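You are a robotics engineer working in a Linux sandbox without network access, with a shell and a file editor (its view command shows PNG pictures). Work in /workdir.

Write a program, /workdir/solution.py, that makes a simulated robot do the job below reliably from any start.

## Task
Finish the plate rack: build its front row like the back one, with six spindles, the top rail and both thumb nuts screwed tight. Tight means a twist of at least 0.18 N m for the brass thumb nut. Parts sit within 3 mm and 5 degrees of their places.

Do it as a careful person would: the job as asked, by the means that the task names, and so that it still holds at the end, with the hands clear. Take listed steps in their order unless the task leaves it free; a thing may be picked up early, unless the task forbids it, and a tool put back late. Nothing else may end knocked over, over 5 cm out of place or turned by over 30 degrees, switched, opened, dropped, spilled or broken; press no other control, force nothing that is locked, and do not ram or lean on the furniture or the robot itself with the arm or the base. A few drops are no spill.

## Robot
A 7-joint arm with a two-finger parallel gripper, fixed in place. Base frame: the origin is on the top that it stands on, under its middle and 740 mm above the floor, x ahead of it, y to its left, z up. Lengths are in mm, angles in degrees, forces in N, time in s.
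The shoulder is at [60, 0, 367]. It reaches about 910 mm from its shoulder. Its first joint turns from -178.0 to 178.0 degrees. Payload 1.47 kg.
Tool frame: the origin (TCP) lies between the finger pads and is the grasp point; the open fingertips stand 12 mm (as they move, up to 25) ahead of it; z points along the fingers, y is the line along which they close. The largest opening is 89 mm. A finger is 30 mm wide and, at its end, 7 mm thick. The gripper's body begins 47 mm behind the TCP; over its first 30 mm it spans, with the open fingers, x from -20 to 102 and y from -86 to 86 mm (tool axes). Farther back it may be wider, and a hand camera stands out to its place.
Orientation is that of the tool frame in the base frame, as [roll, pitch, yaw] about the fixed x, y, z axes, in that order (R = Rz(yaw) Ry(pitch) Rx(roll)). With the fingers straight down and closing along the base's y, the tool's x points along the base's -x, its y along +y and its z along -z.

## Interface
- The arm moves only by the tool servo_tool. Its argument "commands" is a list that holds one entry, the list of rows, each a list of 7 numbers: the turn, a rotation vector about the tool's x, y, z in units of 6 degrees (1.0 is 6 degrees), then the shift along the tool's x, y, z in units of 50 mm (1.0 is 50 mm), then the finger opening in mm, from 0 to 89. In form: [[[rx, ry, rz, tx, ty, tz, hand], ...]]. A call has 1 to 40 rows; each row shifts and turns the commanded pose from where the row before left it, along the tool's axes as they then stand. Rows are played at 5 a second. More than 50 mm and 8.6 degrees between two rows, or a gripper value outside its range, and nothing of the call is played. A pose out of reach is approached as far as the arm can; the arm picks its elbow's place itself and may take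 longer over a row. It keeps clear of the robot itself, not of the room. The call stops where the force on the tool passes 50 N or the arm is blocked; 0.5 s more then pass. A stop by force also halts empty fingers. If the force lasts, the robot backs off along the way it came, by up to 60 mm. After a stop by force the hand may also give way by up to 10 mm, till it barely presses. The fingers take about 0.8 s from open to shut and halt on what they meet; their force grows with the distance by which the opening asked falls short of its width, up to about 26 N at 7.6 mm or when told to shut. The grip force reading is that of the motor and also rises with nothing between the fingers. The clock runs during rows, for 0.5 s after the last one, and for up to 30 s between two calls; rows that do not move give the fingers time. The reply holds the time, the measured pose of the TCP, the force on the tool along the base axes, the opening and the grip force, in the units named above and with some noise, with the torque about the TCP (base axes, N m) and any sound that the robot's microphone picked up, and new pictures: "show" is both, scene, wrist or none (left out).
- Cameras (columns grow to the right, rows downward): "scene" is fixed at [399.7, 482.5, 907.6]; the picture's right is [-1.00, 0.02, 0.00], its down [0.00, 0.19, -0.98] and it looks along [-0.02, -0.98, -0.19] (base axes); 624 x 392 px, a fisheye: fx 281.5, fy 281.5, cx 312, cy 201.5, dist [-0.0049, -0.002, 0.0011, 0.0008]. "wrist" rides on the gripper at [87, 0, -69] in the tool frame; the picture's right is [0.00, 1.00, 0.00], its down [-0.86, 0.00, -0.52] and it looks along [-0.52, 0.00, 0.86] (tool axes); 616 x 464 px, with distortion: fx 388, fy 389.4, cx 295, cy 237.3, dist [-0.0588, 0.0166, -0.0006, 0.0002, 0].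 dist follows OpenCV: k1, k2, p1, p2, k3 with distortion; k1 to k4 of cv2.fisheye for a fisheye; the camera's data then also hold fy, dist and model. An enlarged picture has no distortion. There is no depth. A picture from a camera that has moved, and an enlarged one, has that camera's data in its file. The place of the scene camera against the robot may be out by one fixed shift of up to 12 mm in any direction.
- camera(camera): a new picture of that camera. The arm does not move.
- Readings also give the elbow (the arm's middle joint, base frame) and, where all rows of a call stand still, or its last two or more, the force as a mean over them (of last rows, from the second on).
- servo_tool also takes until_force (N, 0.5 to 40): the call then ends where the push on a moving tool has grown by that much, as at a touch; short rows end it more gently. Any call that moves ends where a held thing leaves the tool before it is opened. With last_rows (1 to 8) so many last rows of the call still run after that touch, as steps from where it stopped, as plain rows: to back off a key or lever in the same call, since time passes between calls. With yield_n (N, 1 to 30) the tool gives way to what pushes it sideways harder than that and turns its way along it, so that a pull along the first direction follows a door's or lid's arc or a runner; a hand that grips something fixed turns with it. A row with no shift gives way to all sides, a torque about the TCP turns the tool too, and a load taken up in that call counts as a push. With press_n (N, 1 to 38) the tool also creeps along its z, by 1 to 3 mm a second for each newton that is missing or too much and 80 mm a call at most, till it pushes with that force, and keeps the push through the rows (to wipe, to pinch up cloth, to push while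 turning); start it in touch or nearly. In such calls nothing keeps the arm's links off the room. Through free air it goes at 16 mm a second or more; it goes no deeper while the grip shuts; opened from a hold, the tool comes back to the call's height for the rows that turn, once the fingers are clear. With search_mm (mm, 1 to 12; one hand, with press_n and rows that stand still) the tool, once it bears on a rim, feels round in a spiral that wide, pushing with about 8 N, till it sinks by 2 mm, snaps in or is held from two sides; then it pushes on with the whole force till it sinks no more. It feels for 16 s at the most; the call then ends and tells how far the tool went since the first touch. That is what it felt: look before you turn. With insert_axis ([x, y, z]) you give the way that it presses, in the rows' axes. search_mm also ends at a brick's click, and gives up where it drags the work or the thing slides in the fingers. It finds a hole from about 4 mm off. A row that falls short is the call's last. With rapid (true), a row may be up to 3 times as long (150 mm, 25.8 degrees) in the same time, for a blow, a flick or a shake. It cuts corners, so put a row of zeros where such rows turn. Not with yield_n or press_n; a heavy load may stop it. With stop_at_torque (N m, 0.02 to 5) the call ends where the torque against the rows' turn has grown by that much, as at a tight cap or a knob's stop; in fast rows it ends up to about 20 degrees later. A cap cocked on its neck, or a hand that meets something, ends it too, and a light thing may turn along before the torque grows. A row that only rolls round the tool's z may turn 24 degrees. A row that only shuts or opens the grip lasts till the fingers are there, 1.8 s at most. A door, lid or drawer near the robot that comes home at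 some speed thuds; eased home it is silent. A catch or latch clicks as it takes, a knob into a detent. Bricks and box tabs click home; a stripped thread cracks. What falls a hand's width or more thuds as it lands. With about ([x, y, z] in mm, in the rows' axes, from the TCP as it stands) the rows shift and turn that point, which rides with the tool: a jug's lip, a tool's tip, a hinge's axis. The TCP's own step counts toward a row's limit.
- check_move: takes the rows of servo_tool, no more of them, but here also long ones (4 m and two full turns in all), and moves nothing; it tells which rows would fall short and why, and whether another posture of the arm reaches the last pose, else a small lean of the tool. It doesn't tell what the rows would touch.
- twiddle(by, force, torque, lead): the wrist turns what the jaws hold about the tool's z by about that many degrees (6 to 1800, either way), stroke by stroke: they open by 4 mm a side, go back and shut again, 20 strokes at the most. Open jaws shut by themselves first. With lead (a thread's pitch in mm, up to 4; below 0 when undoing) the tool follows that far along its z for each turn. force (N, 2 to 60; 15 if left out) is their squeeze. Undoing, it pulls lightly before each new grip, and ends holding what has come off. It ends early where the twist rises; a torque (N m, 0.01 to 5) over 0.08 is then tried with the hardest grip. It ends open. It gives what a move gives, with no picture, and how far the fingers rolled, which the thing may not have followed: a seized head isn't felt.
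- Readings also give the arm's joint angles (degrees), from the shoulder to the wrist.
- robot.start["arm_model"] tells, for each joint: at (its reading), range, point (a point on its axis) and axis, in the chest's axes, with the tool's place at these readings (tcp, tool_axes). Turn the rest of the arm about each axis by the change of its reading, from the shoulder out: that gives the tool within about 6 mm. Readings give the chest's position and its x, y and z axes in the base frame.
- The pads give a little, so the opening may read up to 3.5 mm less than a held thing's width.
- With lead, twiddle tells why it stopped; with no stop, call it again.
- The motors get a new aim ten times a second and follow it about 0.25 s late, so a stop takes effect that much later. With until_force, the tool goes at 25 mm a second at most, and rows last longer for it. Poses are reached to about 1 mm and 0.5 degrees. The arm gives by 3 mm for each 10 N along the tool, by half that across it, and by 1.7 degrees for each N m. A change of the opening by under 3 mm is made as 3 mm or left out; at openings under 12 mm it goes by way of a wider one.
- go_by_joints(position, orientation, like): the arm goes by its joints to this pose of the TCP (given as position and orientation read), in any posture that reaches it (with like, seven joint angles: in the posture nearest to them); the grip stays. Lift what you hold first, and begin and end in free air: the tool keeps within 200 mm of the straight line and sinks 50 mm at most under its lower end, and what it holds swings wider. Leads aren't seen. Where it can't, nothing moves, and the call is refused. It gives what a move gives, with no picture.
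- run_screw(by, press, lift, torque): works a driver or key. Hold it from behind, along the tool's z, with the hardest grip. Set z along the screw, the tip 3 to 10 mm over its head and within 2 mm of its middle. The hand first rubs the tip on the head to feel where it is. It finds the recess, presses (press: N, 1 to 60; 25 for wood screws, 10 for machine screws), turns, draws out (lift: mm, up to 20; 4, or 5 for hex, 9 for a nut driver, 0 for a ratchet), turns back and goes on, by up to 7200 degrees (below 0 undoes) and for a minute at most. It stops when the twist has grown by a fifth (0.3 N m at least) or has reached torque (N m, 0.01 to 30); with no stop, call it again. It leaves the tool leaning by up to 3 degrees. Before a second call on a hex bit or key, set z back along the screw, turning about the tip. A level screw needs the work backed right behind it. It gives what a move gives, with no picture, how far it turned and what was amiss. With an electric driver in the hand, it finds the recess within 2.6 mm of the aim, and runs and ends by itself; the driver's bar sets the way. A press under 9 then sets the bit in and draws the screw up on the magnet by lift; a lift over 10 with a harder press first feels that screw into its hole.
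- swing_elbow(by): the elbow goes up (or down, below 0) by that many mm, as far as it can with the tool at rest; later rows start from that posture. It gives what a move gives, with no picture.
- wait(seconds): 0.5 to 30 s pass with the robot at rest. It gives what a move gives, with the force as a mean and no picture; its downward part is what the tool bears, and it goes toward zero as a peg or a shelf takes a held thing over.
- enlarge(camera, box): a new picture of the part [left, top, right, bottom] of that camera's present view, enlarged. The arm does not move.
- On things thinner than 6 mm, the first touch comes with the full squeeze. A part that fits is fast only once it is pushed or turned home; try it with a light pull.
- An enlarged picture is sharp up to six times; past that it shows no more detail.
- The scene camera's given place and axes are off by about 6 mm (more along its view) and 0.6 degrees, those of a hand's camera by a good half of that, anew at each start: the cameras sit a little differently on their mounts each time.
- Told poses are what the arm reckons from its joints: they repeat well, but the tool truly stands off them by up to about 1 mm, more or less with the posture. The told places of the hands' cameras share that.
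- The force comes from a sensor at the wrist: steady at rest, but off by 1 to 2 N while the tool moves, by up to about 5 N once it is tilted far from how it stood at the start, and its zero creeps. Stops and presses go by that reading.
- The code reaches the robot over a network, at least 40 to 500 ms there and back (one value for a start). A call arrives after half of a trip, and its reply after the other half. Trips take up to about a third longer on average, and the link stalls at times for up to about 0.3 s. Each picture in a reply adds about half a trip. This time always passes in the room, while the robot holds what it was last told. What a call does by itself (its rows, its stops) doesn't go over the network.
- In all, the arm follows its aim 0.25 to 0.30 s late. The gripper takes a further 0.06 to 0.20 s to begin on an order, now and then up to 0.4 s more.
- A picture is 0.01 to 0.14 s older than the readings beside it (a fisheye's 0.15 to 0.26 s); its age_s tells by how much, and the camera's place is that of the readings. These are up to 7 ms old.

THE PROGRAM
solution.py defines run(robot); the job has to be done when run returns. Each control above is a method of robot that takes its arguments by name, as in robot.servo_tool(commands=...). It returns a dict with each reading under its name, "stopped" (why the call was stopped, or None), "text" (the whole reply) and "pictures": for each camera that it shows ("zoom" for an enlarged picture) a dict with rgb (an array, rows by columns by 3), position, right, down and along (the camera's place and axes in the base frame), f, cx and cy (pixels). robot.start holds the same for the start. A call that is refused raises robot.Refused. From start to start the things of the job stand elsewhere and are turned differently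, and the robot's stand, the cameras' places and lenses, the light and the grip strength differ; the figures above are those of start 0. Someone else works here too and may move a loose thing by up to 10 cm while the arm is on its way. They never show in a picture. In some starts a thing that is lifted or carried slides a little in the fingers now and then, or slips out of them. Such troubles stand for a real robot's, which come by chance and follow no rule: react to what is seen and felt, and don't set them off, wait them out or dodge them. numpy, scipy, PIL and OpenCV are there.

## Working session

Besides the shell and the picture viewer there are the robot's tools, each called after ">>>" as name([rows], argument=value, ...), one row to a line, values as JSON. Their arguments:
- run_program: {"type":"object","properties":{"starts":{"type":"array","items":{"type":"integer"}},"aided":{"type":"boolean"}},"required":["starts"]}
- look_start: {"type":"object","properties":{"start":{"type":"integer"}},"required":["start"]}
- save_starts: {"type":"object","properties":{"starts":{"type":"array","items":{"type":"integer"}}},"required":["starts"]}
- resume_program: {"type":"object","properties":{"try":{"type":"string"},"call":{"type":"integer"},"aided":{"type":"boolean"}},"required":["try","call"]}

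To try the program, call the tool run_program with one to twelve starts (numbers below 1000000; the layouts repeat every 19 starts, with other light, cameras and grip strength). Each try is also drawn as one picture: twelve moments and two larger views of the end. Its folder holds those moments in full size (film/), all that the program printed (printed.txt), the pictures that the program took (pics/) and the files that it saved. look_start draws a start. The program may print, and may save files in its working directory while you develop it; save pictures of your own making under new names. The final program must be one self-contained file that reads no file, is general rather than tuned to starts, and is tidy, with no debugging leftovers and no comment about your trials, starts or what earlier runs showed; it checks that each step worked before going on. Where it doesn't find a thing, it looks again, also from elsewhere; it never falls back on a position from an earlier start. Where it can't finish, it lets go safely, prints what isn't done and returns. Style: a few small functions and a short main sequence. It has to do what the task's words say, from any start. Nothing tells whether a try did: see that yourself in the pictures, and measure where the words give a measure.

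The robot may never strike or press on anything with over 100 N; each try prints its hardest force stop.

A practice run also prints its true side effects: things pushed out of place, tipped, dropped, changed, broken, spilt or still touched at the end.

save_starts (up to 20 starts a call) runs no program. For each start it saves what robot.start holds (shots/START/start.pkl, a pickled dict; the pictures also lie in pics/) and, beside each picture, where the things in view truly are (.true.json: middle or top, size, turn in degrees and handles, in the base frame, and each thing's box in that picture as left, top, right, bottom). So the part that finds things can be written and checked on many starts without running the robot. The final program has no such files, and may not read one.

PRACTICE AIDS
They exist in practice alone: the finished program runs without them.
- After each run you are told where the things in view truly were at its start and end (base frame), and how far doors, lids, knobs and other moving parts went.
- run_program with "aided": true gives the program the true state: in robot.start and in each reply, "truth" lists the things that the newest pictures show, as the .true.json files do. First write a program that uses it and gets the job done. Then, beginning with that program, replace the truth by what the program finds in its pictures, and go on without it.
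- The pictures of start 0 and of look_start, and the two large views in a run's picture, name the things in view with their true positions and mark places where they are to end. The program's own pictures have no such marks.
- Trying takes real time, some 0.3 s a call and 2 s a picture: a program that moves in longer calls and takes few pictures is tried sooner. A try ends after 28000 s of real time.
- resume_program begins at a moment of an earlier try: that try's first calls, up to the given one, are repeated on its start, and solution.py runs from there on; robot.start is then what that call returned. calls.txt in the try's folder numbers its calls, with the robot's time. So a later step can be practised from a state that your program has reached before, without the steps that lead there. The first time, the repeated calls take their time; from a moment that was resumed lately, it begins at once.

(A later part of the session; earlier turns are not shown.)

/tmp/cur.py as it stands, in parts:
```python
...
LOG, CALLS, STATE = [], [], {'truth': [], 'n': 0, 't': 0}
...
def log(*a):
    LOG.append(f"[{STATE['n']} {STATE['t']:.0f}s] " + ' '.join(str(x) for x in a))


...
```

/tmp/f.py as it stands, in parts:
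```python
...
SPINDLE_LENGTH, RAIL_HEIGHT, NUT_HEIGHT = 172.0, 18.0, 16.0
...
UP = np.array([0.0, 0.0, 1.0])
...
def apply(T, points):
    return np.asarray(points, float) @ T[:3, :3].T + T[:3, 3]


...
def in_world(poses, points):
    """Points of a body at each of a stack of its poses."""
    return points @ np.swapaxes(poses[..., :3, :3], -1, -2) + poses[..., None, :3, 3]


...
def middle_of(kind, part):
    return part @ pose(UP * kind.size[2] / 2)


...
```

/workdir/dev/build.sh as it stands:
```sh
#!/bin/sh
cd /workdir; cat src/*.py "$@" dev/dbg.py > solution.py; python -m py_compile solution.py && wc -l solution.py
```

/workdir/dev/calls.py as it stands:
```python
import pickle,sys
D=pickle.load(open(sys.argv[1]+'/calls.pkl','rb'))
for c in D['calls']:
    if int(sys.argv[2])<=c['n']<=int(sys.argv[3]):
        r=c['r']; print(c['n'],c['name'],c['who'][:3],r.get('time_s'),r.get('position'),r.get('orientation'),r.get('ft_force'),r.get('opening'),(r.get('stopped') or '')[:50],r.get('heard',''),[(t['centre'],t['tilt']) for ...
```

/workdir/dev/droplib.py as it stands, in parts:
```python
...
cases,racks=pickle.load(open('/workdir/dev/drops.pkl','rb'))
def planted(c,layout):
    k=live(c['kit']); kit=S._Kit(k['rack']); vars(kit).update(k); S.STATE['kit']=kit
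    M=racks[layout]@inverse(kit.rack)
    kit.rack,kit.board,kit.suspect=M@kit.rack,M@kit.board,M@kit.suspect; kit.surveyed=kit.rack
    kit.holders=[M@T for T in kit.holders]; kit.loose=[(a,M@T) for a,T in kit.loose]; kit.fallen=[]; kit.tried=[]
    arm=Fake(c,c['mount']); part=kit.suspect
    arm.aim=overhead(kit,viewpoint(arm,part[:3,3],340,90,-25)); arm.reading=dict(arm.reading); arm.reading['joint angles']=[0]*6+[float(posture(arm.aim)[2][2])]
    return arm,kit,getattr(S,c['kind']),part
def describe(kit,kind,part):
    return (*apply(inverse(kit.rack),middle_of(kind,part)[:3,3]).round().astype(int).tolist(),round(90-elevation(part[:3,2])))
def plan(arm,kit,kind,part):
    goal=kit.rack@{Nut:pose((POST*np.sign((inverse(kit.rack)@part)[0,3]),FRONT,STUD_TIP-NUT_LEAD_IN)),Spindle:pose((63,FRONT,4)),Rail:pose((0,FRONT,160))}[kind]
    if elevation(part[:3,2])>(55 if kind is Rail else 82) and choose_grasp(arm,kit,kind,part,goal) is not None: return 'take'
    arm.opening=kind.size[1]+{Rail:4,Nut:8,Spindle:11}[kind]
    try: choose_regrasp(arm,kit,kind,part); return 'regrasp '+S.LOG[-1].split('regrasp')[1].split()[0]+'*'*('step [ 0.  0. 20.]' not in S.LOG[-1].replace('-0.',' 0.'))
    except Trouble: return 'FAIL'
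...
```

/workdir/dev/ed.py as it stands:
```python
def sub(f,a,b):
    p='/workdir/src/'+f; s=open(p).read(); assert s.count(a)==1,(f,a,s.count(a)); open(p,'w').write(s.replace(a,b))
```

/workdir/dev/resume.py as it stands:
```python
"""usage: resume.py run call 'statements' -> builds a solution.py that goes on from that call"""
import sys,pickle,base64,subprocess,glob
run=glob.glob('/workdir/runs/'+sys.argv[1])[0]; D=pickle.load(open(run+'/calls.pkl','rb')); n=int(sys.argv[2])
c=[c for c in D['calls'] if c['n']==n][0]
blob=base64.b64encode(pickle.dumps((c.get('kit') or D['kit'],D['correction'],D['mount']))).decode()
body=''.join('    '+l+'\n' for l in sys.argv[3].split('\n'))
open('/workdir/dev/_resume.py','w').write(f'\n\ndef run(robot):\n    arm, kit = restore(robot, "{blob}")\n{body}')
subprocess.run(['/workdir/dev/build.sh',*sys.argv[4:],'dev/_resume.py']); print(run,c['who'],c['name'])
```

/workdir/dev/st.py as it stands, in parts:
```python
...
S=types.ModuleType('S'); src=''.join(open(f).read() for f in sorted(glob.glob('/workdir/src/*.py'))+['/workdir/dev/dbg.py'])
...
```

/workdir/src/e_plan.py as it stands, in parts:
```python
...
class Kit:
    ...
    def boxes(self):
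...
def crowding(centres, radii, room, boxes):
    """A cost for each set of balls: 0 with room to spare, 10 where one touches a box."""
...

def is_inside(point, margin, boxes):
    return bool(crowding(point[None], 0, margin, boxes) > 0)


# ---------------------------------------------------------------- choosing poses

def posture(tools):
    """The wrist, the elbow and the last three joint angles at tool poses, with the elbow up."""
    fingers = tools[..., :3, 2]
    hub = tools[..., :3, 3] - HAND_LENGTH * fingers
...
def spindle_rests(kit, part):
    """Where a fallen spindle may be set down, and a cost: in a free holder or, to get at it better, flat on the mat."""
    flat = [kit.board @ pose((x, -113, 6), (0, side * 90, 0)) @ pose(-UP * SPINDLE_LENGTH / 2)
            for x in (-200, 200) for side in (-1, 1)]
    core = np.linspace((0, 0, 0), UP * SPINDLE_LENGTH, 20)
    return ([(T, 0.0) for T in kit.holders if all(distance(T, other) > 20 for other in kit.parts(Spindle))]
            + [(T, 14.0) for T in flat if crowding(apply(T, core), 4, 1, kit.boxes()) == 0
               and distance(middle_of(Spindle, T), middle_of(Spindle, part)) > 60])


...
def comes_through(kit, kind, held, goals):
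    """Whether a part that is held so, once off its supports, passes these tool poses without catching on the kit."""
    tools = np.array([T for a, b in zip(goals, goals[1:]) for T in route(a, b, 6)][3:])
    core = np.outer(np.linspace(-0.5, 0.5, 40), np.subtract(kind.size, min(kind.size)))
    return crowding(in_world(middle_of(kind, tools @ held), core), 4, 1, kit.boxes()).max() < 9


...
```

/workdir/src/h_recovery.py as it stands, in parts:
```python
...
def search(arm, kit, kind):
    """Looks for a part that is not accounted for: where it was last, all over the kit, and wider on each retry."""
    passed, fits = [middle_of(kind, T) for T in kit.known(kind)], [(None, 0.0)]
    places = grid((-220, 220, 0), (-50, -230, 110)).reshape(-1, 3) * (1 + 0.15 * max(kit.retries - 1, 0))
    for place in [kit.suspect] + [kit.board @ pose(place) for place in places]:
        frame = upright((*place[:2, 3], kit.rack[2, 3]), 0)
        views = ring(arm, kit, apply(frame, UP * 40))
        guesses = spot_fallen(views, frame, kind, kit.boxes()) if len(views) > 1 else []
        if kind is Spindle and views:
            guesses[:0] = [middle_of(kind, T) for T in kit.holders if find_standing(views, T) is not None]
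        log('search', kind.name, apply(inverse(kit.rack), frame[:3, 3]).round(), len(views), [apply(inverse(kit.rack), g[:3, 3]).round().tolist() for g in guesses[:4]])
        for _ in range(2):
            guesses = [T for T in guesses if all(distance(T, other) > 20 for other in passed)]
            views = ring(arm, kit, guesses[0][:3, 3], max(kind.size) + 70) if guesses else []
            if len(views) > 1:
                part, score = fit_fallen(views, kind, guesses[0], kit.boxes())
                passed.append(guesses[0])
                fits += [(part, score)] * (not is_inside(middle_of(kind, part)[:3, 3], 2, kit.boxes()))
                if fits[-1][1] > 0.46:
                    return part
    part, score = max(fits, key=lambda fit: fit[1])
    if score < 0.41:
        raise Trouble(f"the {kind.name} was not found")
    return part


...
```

```bash
cd /workdir; cut -c1-300 runs/080_start272/log.txt | grep -v -E "recheck|search"; python dev/calls.py runs/078_start268 196 204 | cut -c1-100; grep -n -B3 -A10 "188 226s" runs/078_start268/log.txt | cut -c1-200
```

```text
[27 814s] fallen thumb nut 0.68 1.18 tilt 180.0 true-seen [ 0.8 -0.4  0.2] tilt 180
[28 820s] regrasp options 2 6
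[28 820s] TROUBLE the fallen thumb nut is out of reach [231. -27. 245.] [('rail', [-1.0, -60.0, 170.0], 0, 0), ('nut', [-147.0, -59.0, 187.0], -21, 0), ('nut', [185.0, -72.0, 9.0], 145, 180)]
[63 900s] fallen thumb nut 0.65 1.15 tilt 180.0 true-seen [ 0.7 -0.4  0. ] tilt 180
[64 906s] regrasp options 3 9
[67 906s] regrasp 19.4 step [ 0.  0. 20.] leans [-15, 65] roll 0.0 tip at [-8.9 -0.  13. ] rest [-240.    55.3   37.8] 100 [99. 13. 21.] [-79.  64. 127.]
[69 928s] TROUBLE the arm was stopped: stopped in row 24: the force on the tool changed by as much as was asked; the commanded pose now lies on the row's line, as far along as the tool got [196. -69.  86.] [('rail', [-1.0, -59.0, 170.0], 0, 0), ('nut', [-147.0, -59.0, 187.0], -21, 0), ('nut', [184.0
[104 980s] fallen thumb nut 0.67 1.17 tilt 180.0 true-seen [ 0.7 -0.4  0.5] tilt 180
[105 987s] regrasp options 0 0
[105 987s] TROUBLE the fallen thumb nut is out of reach [230. -26. 245.] [('rail', [-1.0, -59.0, 170.0], 0, 0), ('nut', [-147.0, -59.0, 187.0], -21, 0), ('nut', [184.0, -72.0, 9.0], 145, 180)]
[140 1048s] fallen thumb nut 0.7 1.2 tilt 180.0 true-seen [ 0.6 -0.3 -0.1] tilt 180
[141 1056s] regrasp options 6 18
[144 1056s] regrasp 18.4 step [ 0.  0. 20.] leans [-15, 65] roll 0.0 tip at [-8.9  0.  13. ] rest [-240.1   55.3   37.8] 100 [126.  12.  15.] [-79.  64. 127.]
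[150 1088s] touched 0.09771256888100055
[162 1120s] lowered thumb nut True -1.3 [0.0, -0.6, -0.2]
[194 1171s] fallen thumb nut 0.04 0.27 tilt 67.3 true-seen [146.1 -13.9 191.4] tilt 0
[207 1196s] fallen thumb nut 0.66 1.17 tilt 99.5 true-seen [ 0.4 -0.1  0.3] tilt 101
[208 1204s] regrasp options 318 108
[211 1204s] regrasp 16.7 step [ 0.  0. 20.] leans [15, 55] roll 0.0 tip at [ 3.1  0.  22.9] rest [-245.9 -157.3    7.7] 60 [-16.  57.  73.] [-94.  44. 139.]
[222 1256s] lowered thumb nut True 0.7 [-0.7, -0.7, 0.3]
[255 1302s] fallen thumb nut 0.85 1.47 tilt 0.0 true-seen [0.8 0.4 0.1] tilt 0
[258 1310s] option thumb nut 0 0.05 margin 4 r 663.0 lean -0.0 roll 0.0 at [-0.  0.  2.] span 592.0 [-0. 48. 19.]
[261 1312s] option thumb nut 0 0.05 margin 4 r 663.0 lean -0.0 roll 0.0 at [-0.  0.  2.] span 592.0 [-0. 48. 19.]
[264 1324s] hover thumb nut 0.89 [-0.   0.1  0. ]
[271 1341s] held thumb nut 0.97 [-0.   0.1 -0.2] [-0.  -0.2 -0. ] true-seen [ 0.5 -0.5  0.5] tilt 0
[272 1341s] socket 0.77 [-0.3  0.3  0. ]
[278 1352s] lowered thumb nut True 0.2 [-0.3, -0.6, -0.6]
[281 1355s] confirm thumb nut 0.93 [-0.6  0.2  0.1] true-seen [ 0.8 -0.5  0.5] tilt 0
196 camera ['look', 'look_from', 'recheck_rack'] None None None None None   [([239.0, -34.0, 20.0], 
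197 check_move ['can_reach', 'ring', 'fit_spindle'] None None None None None   [([239.0, -34.0, 20.0
198 servo_tool ['play', 'play', 'move'] 234.6 [296.8, 136.2, 347.4] [179.9, -22.1, 30.1] [-0.1, 0.5,
199 enlarge ['zoom', 'ring', 'fit_spindle'] None None None None None   [([239.0, -34.0, 20.0], 90)]
200 check_move ['can_reach', 'ring', 'fit_spindle'] None None None None None   [([239.0, -34.0, 20.0
201 servo_tool ['play', 'play', 'move'] 238.8 [265.5, 194.3, 338.0] [179.9, -6.1, 120.1] [-0.4, 0.1,
202 enlarge ['zoom', 'ring', 'fit_spindle'] None None None None None   [([239.0, -34.0, 20.0], 90)]
203 check_move ['can_reach', 'ring', 'fit_spindle'] None None None None None   [([239.0, -34.0, 20.0
204 servo_tool ['play', 'play', 'move'] 242.6 [354.9, 169.3, 337.6] [-179.9, -6.0, 30.0] [-0.2, 0.1,
29-[169 203s] HOLE free
30-[172 204s] option spindle 0 0.07 margin 4 r 293.0 lean 0.0 roll 0.0 at [ -1.  -4. 131.] span 223.0 [-0. 33.  1.]
31-[175 209s] hover spindle 0.76 [-0.3 -0.1  0. ]
32:[188 226s]   ! servo_tool ['play', 'play', 'move'] stopped in row 6: the held thing left the tool; the commanded pose is now the measured one {} [356.1, -9.8, 207.4] 0.0 
33:[188 226s] TROUBLE the fingers are empty [166.   4. 194.] [('spindle', [204.0, -109.0, 23.0], 179, 95), ('rail', [1.0, -156.0, 19.0], 0, 0), ('nut', [-239.0, -150.0, 8.0], 0, 0), ('nut', [241.0, -1
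34-[196 232s] recheck marks 9
35-[196 232s] recheck 9 0.06 [ 0.2 -0.2  0. ] [0. 0. 0.]
36-[208 246s] HOLE free
37-[221 263s] standing 0.0 [0. 0. 0.] true-seen [-129.9 -131.8    4.1] tilt 0
38-[221 263s] standing 0.0 [0. 0. 0.] true-seen [ -60.  -134.4    4.1] tilt 0
39-[221 263s] standing 0.0 [0. 0. 0.] true-seen [  10.  -136.9    4.1] tilt 0
40-[221 263s] standing 0.67 [ 0.2 -0.4  0. ] true-seen [-0.7 -0.4  0.1] tilt 0
41-[221 263s] standing 0.24 [-0.2 -0.1  0. ] true-seen [69.3 -3.2  0.1] tilt 0
42-[221 263s] standing 0.69 [-0.1 -0.2  0. ] true-seen [ 0.2 -0.8  0.1] tilt 0
43-[221 263s] search spindle [166.   4.   0.] 4 [[240.0, 65.0, 86.0], [240.0, -75.0, 86.0], [194.0, -111.0, 6.0], [194.0, -111.0, 6.0]]
```

```bash
cd /workdir; python dev/resume.py '078_start268' 196 'for k in (3, 4, 5):
    persist(arm, kit, fit_spindle, ROW[k])
    persist(arm, kit, rise)'
```

```text
1941 solution.py
/workdir/runs/078_start268 ['look', 'look_from', 'recheck_rack', 'persist'] camera
```

>>> resume_program(try="078_start268", call=196, aided=true)

```text
start 268: the program ran to its end; ended at 1124 s after 516 calls; force stops 0; side effects: none; picture: runs/081_start268/film.png
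truly, at the start (base frame, mm): plate rack middle [358.0, 155.0, 111.0], turned -92.0 degrees; maple spindle middle [292.0, 398.0, 100.0], turned -92.0 degrees; maple spindle middle [362.0, 395.0, 100.0], turned -92.0 degrees; maple spindle middle [432.0, 393.0, 100.0], turned -92.0 degrees; maple spindle middle [275.0, -82.0, 100.0], turned -92.0 degrees; maple spindle middle [344.0, -84.0, 100.0], turned -92.0 degrees; maple spindle middle [414.0, -87.0, 100.0], turned -92.0 degrees; walnut top rail middle [203.0, 161.0, 33.0], turned -92.0 degrees; brass thumb nut middle [217.0, 401.0, 22.0], turned -92.0 degrees; brass thumb nut middle [200.0, -79.0, 22.0], turned -92.0 degrees; plate rack kit board middle [323.0, 157.0, 19.0], turned -92.0 degrees
truly, at the end (base frame, mm): plate rack middle [358.0, 155.0, 111.0], turned -92.0 degrees; maple spindle middle [301.0, 220.0, 104.0], turned -107.0 degrees; maple spindle middle [299.0, 178.0, 104.0], turned -106.0 degrees; maple spindle middle [302.0, 262.0, 104.0], turned -92.0 degrees; maple spindle middle [298.0, 136.0, 104.0], turned -47.0 degrees; maple spindle middle [294.0, 52.0, 104.0], turned 171.0 degrees; maple spindle middle [296.0, 94.0, 104.0], turned -48.0 degrees; walnut top rail middle [203.0, 161.0, 33.0], turned -92.0 degrees; brass thumb nut middle [217.0, 401.0, 22.0], turned -92.0 degrees; brass thumb nut middle [200.0, -79.0, 22.0], turned -92.0 degrees; plate rack kit board middle [323.0, 157.0, 19.0], turned -92.0 degrees
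Trouble: the fallen spindle is out of reach.
Trouble: the fallen spindle is out of reach.
Trouble: the hand did not get down to the spindle.
Trouble: the fingers are empty.
end 516 1123.8
```

```bash
cd /workdir; cut -c1-260 runs/081_start268/log.txt | grep -E "regrasp|TROUBLE|fallen|touched|!|confirm|EXC|Error" | head -60
```

```text
[25 270s] fallen spindle 0.69 0.65 tilt 90.0 true-seen [-0.5 -0.2 -0.3] tilt 90
[26 279s] regrasp options 7 2
[26 279s] TROUBLE the fallen spindle is out of reach [ 306. -106.  244.] [('spindle', [195.0, -112.0, 6.0], 11, 90), ('rail', [1.0, -156.0, 19.0], 0, 0), ('nut', [-239.0, -150.0, 8.0], 0, 0), ('nut', [241.0, -150.0, 8.0], 0, 0)]
[74 357s] fallen spindle 0.69 0.68 tilt 89.9 true-seen [-0.5 -0.1 -0.4] tilt 90
[75 365s] regrasp options 7 2
[75 365s] TROUBLE the fallen spindle is out of reach [ 305. -105.  246.] [('spindle', [194.0, -112.0, 6.0], 11, 90), ('rail', [1.0, -155.0, 19.0], 0, 0), ('nut', [-239.0, -150.0, 8.0], 0, 0), ('nut', [241.0, -149.0, 8.0], 0, 0)]
[136 450s] confirm spindle 0.71 [0.2 0.5 0. ] true-seen [ 0.2 -0.5  0.1] tilt 0
[168 494s] fallen spindle 0.25 0.3 tilt 0.0 true-seen [ 68.9  -2.9 -18.6] tilt 0
[180 517s] fallen spindle 0.69 0.62 tilt 90.1 true-seen [-0.5 -0.  -0.8] tilt 90
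[181 525s] regrasp options 23 24
[184 525s] regrasp 21.2 step [ 11. -59.  20.] leans [0, 90] roll -15.0 tip at [  3.   0. 105.] rest [-240.5   64.4   -0. ] 0 [ 71.  15. -89.] [-74.  99. 152.]
[190 559s] touched 13.107409165818872
[190 559s] TROUBLE the hand did not get down to the spindle [197. -92.  42.] [('spindle', [194.0, -112.0, 6.0], 11, 90), ('rail', [1.0, -156.0, 19.0], 0, 0), ('nut', [-240.0, -151.0, 8.0], 0, 0), ('nut', [241.0, -150.0, 8.0], 0, 0)]
[235 618s] fallen spindle 0.69 0.7 tilt 90.1 true-seen [-0.7 -0.  -0.8] tilt 90
[236 626s] regrasp options 14 12
[241 626s] regrasp 33.9 step [ 50. -34.  35.] leans [-15, -15] roll 0.0 tip at [ -1.7   0.  125.8] rest [-285.7 -113.7    6. ] 90 [-39.  12.  10.] [-12.  32. -15.]
[247 684s] touched -1.1101909663988394
[290 762s] fallen spindle 0.74 0.75 tilt 90.0 true-seen [-0.2 -0.9 -0.5] tilt 90
[291 769s] regrasp options 56 79
[294 769s] regrasp 5.9 step [ 0.  0. 20.] leans [0, 90] roll 0.0 tip at [  4.5   0.  160. ] rest [-240.2   64.4   -0. ] 0 [ -0.  21. -22.] [  63.  118. -137.]
[303 799s]   ! servo_tool ['play', 'move', 'creep'] stopped in row 4: the held thing left the tool; the commanded pose is now the measured one {} [253.8, 433.7, 61.3] 0.0 
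[303 799s] TROUBLE the fingers are empty [-273. -115.   47.] [('spindle', [-202.0, -116.0, 6.0], 90, 90), ('rail', [1.0, -156.0, 19.0], 0, 0), ('nut', [-239.0, -151.0, 8.0], 0, 0), ('nut', [241.0, -150.0, 8.0], 0, 0)]
[358 864s] confirm spindle 0.75 [-1.2 -0.6  0.1] true-seen [-0.2 -0.1  0.1] tilt 0
[391 908s] fallen spindle 0.29 0.3 tilt 89.9 true-seen [ 56.2 244.6  82.5] tilt 0
[403 932s] fallen spindle 0.34 0.34 tilt 90.5 true-seen [-89.8 238.8 105.7] tilt 0
[429 980s] fallen spindle 0.73 0.74 tilt 90.0 true-seen [ 0.2 -0.2 -0.5] tilt 90
[430 989s] regrasp options 60 92
[433 989s] regrasp 6.8 step [ 0.  0. 20.] leans [-30, 60] roll 0.0 tip at [-1.1  0.  75.1] rest [-240.    64.7   -0. ] 0 [-12.  57. -11.] [-42.  96. 143.]
[511 1121s] confirm spindle 0.74 [ 0.3 -0.1  0. ] true-seen [-0.8 -0.9  0.1] tilt 180
```

```bash
cd /workdir; sed -n 36,100p runs/078_start232/log.txt | cut -c1-190; grep -B14 -A12 "does not sit" runs/078_start270/log.txt | cut -c1-190
```

```text
[222 265s] HOLE free
[225 266s] option spindle 0 0.31 margin 4 r 737.0 lean 24.0 roll -0.0 at [  9. -16. 135.] span 579.0 [-3. 41.  7.]
[228 270s] hover spindle 0.7 [-0.1 -0.4  0. ]
[248 294s] DROP spindle [ 78. -59. 194.]
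[251 296s] SLID 0 [ -0.   -0.  -25.6] [21. 15. 27.] [ 0.3  0.  -0.4] true-seen [ -9.4  -0.2 -11.6] tilt 2
[252 296s] held spindle 0.33 [0.1] [ 2.1 -1.4 -1.7] true-seen [-10.2  -0.  -10.3] tilt 2
[253 298s] felt -14.3
[256 300s] felt spindle [19. 32. 25.] -8.4 [-14.3  -5.8  -0. ] true-seen [-0.8  8.2  2.3] tilt 2
[260 303s] held spindle 0.38 [0.1] [ 0.9  0.  -1.2] true-seen [-0.2  8.   4.4] tilt 5
[261 307s] felt 0.5
[264 309s] felt spindle [32. 36. 36.] 0.0 [-0.9  0.5 -0.4] true-seen [-0.1  7.8  2.5] tilt 4
[265 309s] socket 0.28 [ 0.5 -4.8  0. ]
[270 318s] lowered spindle True 17.7 [0.4, -0.7, 0.3]
[274 320s] held spindle 0.38 [0.1] [ 1.1 -0.4 -1. ] true-seen [0.4 7.  3.3] tilt 4
[275 325s] felt 0.3
[278 326s] felt spindle [34. 34. 34.] -0.0 [ 0.4 -0.2 -0.4] true-seen [-0.1  7.2  2.9] tilt 4
[279 326s] socket 0.32 [-0.4 -0.9  0. ]
[285 336s] lowered spindle True 17.5 [0.5, -0.7, -0.2]
[289 339s] held spindle 0.37 [0.1] [ 0.8 -0.4 -0.7] true-seen [0.4 6.5 3. ] tilt 3
[290 344s] felt 0.2
[293 345s] felt spindle [34. 31. 39.] 1.2 [-8.  -0.4 -0.4] true-seen [3.5 9.  3.1] tilt 3
[297 348s] held spindle 0.38 [0.1] [ 1.   0.3 -0.8] true-seen [3.5 8.7 4.4] tilt 6
[298 353s] felt 1.1
[301 354s] felt spindle [32. 33. 33.] 0.4 [-6.4  0.6 -0.5] true-seen [ 6.  10.5  2.7] tilt 6
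[305 357s] held spindle 0.39 [0.] [ 1.  -0.1 -0.9] true-seen [ 6.  10.3  4.1] tilt 8
[306 362s] felt 1.2
[309 363s] felt spindle [35. 45. 28.] 0.8 [14.3 10.9  1.2] true-seen [2.3 1.9 1.5] tilt 8
[313 366s] held spindle 0.39 [0.2] [ 0.9 -1.2 -1.1] true-seen [2.2 2.9 2.6] tilt 2
[314 370s] felt -1.4
[317 372s] felt spindle [36. 32. 34.] 11.6 [ 0.6 -0.9 -0.1] true-seen [2.2 2.6 2.5] tilt 2
[318 372s] socket 0.42 [-0.3 -1.9  0. ]
[323 381s] lowered spindle True 17.7 [0.5, -0.8, 0.0]
[327 384s] held spindle 0.41 [0.1] [ 1.4 -0.4 -0.9] true-seen [2.2 2.3 3.9] tilt 2
[328 388s] felt 0.2
[331 389s] felt spindle [37. 28. 43.] 12.8 [-12.6  -0.2   0.1] true-seen [7.4 5.6 2.8] tilt 2
[335 392s] held spindle 0.43 [0.1] [ 1.1 -0.5 -1.3] true-seen [7.9 6.1 4.4] tilt 6
[336 396s] felt 0.8
[339 398s] felt spindle [35. 33. 33.] 0.0 [ 0.3 -0.3 -0.4] true-seen [7.5 5.9 2.7] tilt 6
[340 398s] socket 0.4 [-0.6 -0.7 -0. ]
[346 408s] lowered spindle True 17.6 [0.4, -1.1, 0.1]
[350 411s] held spindle 0.41 [0.1] [ 1.4 -0.4 -1.3] true-seen [6.6 4.7 3.7] tilt 6
[351 415s] felt 0.3
[354 416s] felt spindle [34. 35. 33.] 13.6 [16.4 -2.3 -0.1] true-seen [-6.1 -1.5  2.4] tilt 6
[358 420s] held spindle 0.5 [0.6] [ 0.3 -0.7 -0.3] true-seen [-6.6 -2.1  2.6] tilt 5
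[359 424s] felt 0.2
[362 426s] felt spindle [42. 55. 24.] -14.0 [ 0.5 -0.7  0.7] true-seen [-0.7  1.8  2.4] tilt 5
[363 426s] socket 0.76 [-0.4 -1.  -0. ]
[369 435s] lowered spindle True 18.1 [0.6, -1.0, 0.1]
[373 438s] held spindle 0.62 [0.6] [ 0.1 -0.2  0.5] true-seen [-0.4  1.4  1.4] tilt 0
[374 438s] socket 0.75 [-0.7 -0.3  0. ]
[377 444s] lowered spindle True 18.7 [0.6, -0.9, 0.3]
[379 447s] TROUBLE the spindle does not go into its place [ 82. -66. 207.] [('rail', [1.0, -155.0, 21.0], 0, 0), ('nut', [-239.0, -150.0, 10.0], 0, 0), ('nut', [241.0, -149.0, 10.0], 0, 0)]
[382 462s] lowered spindle True 0.6 [0.0, -1.1, 0.7]
[395 471s] recheck marks 8
[395 471s] recheck 8 0.07 [-0.   0.1  0. ] [ 0.  0. -0.]
[408 487s] HOLE free
[411 489s] option spindle 0 0.31 margin 4 r 737.0 lean 24.0 roll -0.0 at [ 19.  -0. 135.] span 579.0 [-3. 41.  7.]
[414 495s] hover spindle 0.73 [-0.7 -0.6  0. ]
[434 517s] held spindle 0.69 [0.6] [ 1.1 -0.1  0.5] true-seen [-0.3  1.7  1.2] tilt 0
[435 517s] socket 0.9 [-0.6 -0.9  0. ]
[439 527s] lowered spindle True 0.7 [0.3, -1.0, 0.5]
[442 529s] confirm spindle 0.55 [0.1 0.1 0. ] true-seen [-0.5  2.3  2.2] tilt 0
[447 532s] HOLE free
[450 534s] option spindle 0 0.01 margin 4 r 614.0 lean 0.0 roll 0.0 at [ -3.   3. 131.] span 564.0 [-0. 68. -3.]
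[453 537s] hover spindle 0.75 [-1.2  0.4  0. ]
[212 236s] HOLE free
[215 238s] option spindle 0 0.31 margin 4 r 737.0 lean 24.0 roll -0.0 at [  9. -16. 135.] span 580.0 [-3. 41.  7.]
[218 241s] hover spindle 0.67 [-0.3 -0.3  0. ]
[240 267s] DROP spindle [ 79. -60. 192.]
[243 268s] SLID 1 [ 0.  0. -8.] [37. 53. 42.] [-1.   1.7 -7.9] true-seen [-1.7 -1.7 -6.1] tilt 1
[244 268s] held spindle 0.52 [0.5] [0.  0.1 0.2] true-seen [-1.7 -1.8 -6.3] tilt 1
[245 270s] felt -5.3
[248 272s] felt spindle [46. 42. 34.] -3.2 [-1.8 -0.3 -0.1] true-seen [-0.7 -1.5 -0.4] tilt 1
[252 274s] held spindle 0.54 [0.6] [ 0.1 -0.1  0.7] true-seen [ 0.5 -1.  -0.7] tilt 1
[253 278s] felt 0.3
[256 280s] felt spindle [42. 37. 31.] -2.4 [-0.8 -0.3 -0.1] true-seen [-0.5 -1.8 -0.5] tilt 0
[257 280s] socket 0.92 [-0.2  0.  -0. ]
[263 292s] lowered spindle True -0.2 [0.2, 0.2, 0.6]
[266 294s] confirm spindle 0.49 [5.5 0.2 0. ] true-seen [-1.7 -0.7 -0.9] tilt 2
[266 294s] TROUBLE the spindle does not sit in its place [ 68. -68. 240.] [('rail', [-1.0, -156.0, 18.0], 0, 0), ('nut', [-241.0, -150.0, 7.0], 0, 0), ('nut', [239.0, -151.0, 7.0], 0, 0)]
[273 299s] recheck marks 7
[273 299s] recheck 7 0.02 [-0.1 -0.1 -0. ] [ 0.  0. -0.]
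[286 314s] standing 0.65 [ 5.7  0.1 -0.1] true-seen [ 0.5 -0.3 -0.8] tilt 2
[291 317s] HOLE free
[294 318s] option spindle 0 0.01 margin 4 r 614.0 lean 0.0 roll 0.0 at [ -3.   3. 131.] span 565.0 [-0. 68. -3.]
[297 324s] hover spindle 0.72 [-0.2 -0.2  0. ]
[315 342s] held spindle 0.75 [0.7] [-0.1 -0.1 -0.6] true-seen [ 1.4 -0.5  0.1] tilt 0
[316 342s] socket 0.93 [ 0.4 -0.2  0. ]
[322 354s] lowered spindle True -0.6 [0.3, 0.2, 0.6]
[325 357s] confirm spindle 0.63 [-1.  -0.3  0. ] true-seen [ 1.5 -0.1 -0.9] tilt 0
[332 361s] recheck marks 6
[332 361s] recheck 6 0.03 [-0. -0. -0.] [ 0.  0. -0.]
```

```bash
cd /workdir/dev; python - <<'E'
from ed import sub
sub('e_plan.py','''def is_inside(point, margin, boxes):
    return bool(crowding(point[None], 0, margin, boxes) > 0)
''','''def is_inside(point, margin, boxes):
    return bool(crowding(point[None], 0, margin, boxes) > 0)


def touches(kit, kind, parts, reach):
    """Whether a part's core comes within reach of the kit or the table at any of these poses."""
    core = np.outer(np.linspace(-0.5, 0.5, 40), np.subtract(kind.size, min(kind.size)))
    return crowding(in_world(middle_of(kind, parts), core), 0, reach, kit.boxes()).max() > 0
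''')
sub('e_plan.py','''    core = np.outer(np.linspace(-0.5, 0.5, 40), np.subtract(kind.size, min(kind.size)))
    return crowding(in_world(middle_of(kind, tools @ held), core), 4, 1, kit.boxes()).max() < 9
''','''    return not touches(kit, kind, tools @ held, 4)
''')
sub('e_plan.py','''    core = np.linspace((0, 0, 0), UP * SPINDLE_LENGTH, 20)
''','')
sub('e_plan.py','''if crowding(apply(T, core), 4, 1, kit.boxes()) == 0
''','''if not touches(kit, Spindle, T, 5)
''')
sub('h_recovery.py','''                passed.append(guesses[0])
''','''                passed.append(guesses[0])
                score -= 0.1 * (not touches(kit, kind, part, min(kind.size) / 2 + 7))
                log('  supported', touches(kit, kind, part, min(kind.size) / 2 + 7))
''')
E
sed -i 's/^SEED, N_SPINDLE.*/SEED, N_SPINDLE, P_RAIL, N_NUT, LOW = 1, 1, 0.3, 2, 15/' exp_drop.py
python - <<'E'
from droplib import *
bad=0
for i,c in enumerate(cases):
    arm,kit,kind,part=planted(c,6)
    if not touches(kit,kind,part,min(kind.size)/2+7): print(i,c['kind'],describe(kit,kind,part))
print(plan(*planted(cases[110],6)),S.LOG[-1])
E
cd ..; python dev/final.py /tmp/f.py; sh dev/build.sh dev/exp_drop.py
```

```text
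regrasp 27.5 [0 0s] regrasp 27.5 step [ 0.  0. 20.] leans [-15, -15] roll 0.0 tip at [ -1.8   0.  125.8] rest [-285.9 -113.4    6. ] 90 [33. 19. 10.] [ -5.  63. -13.]
1816 lines
1976 solution.py
```

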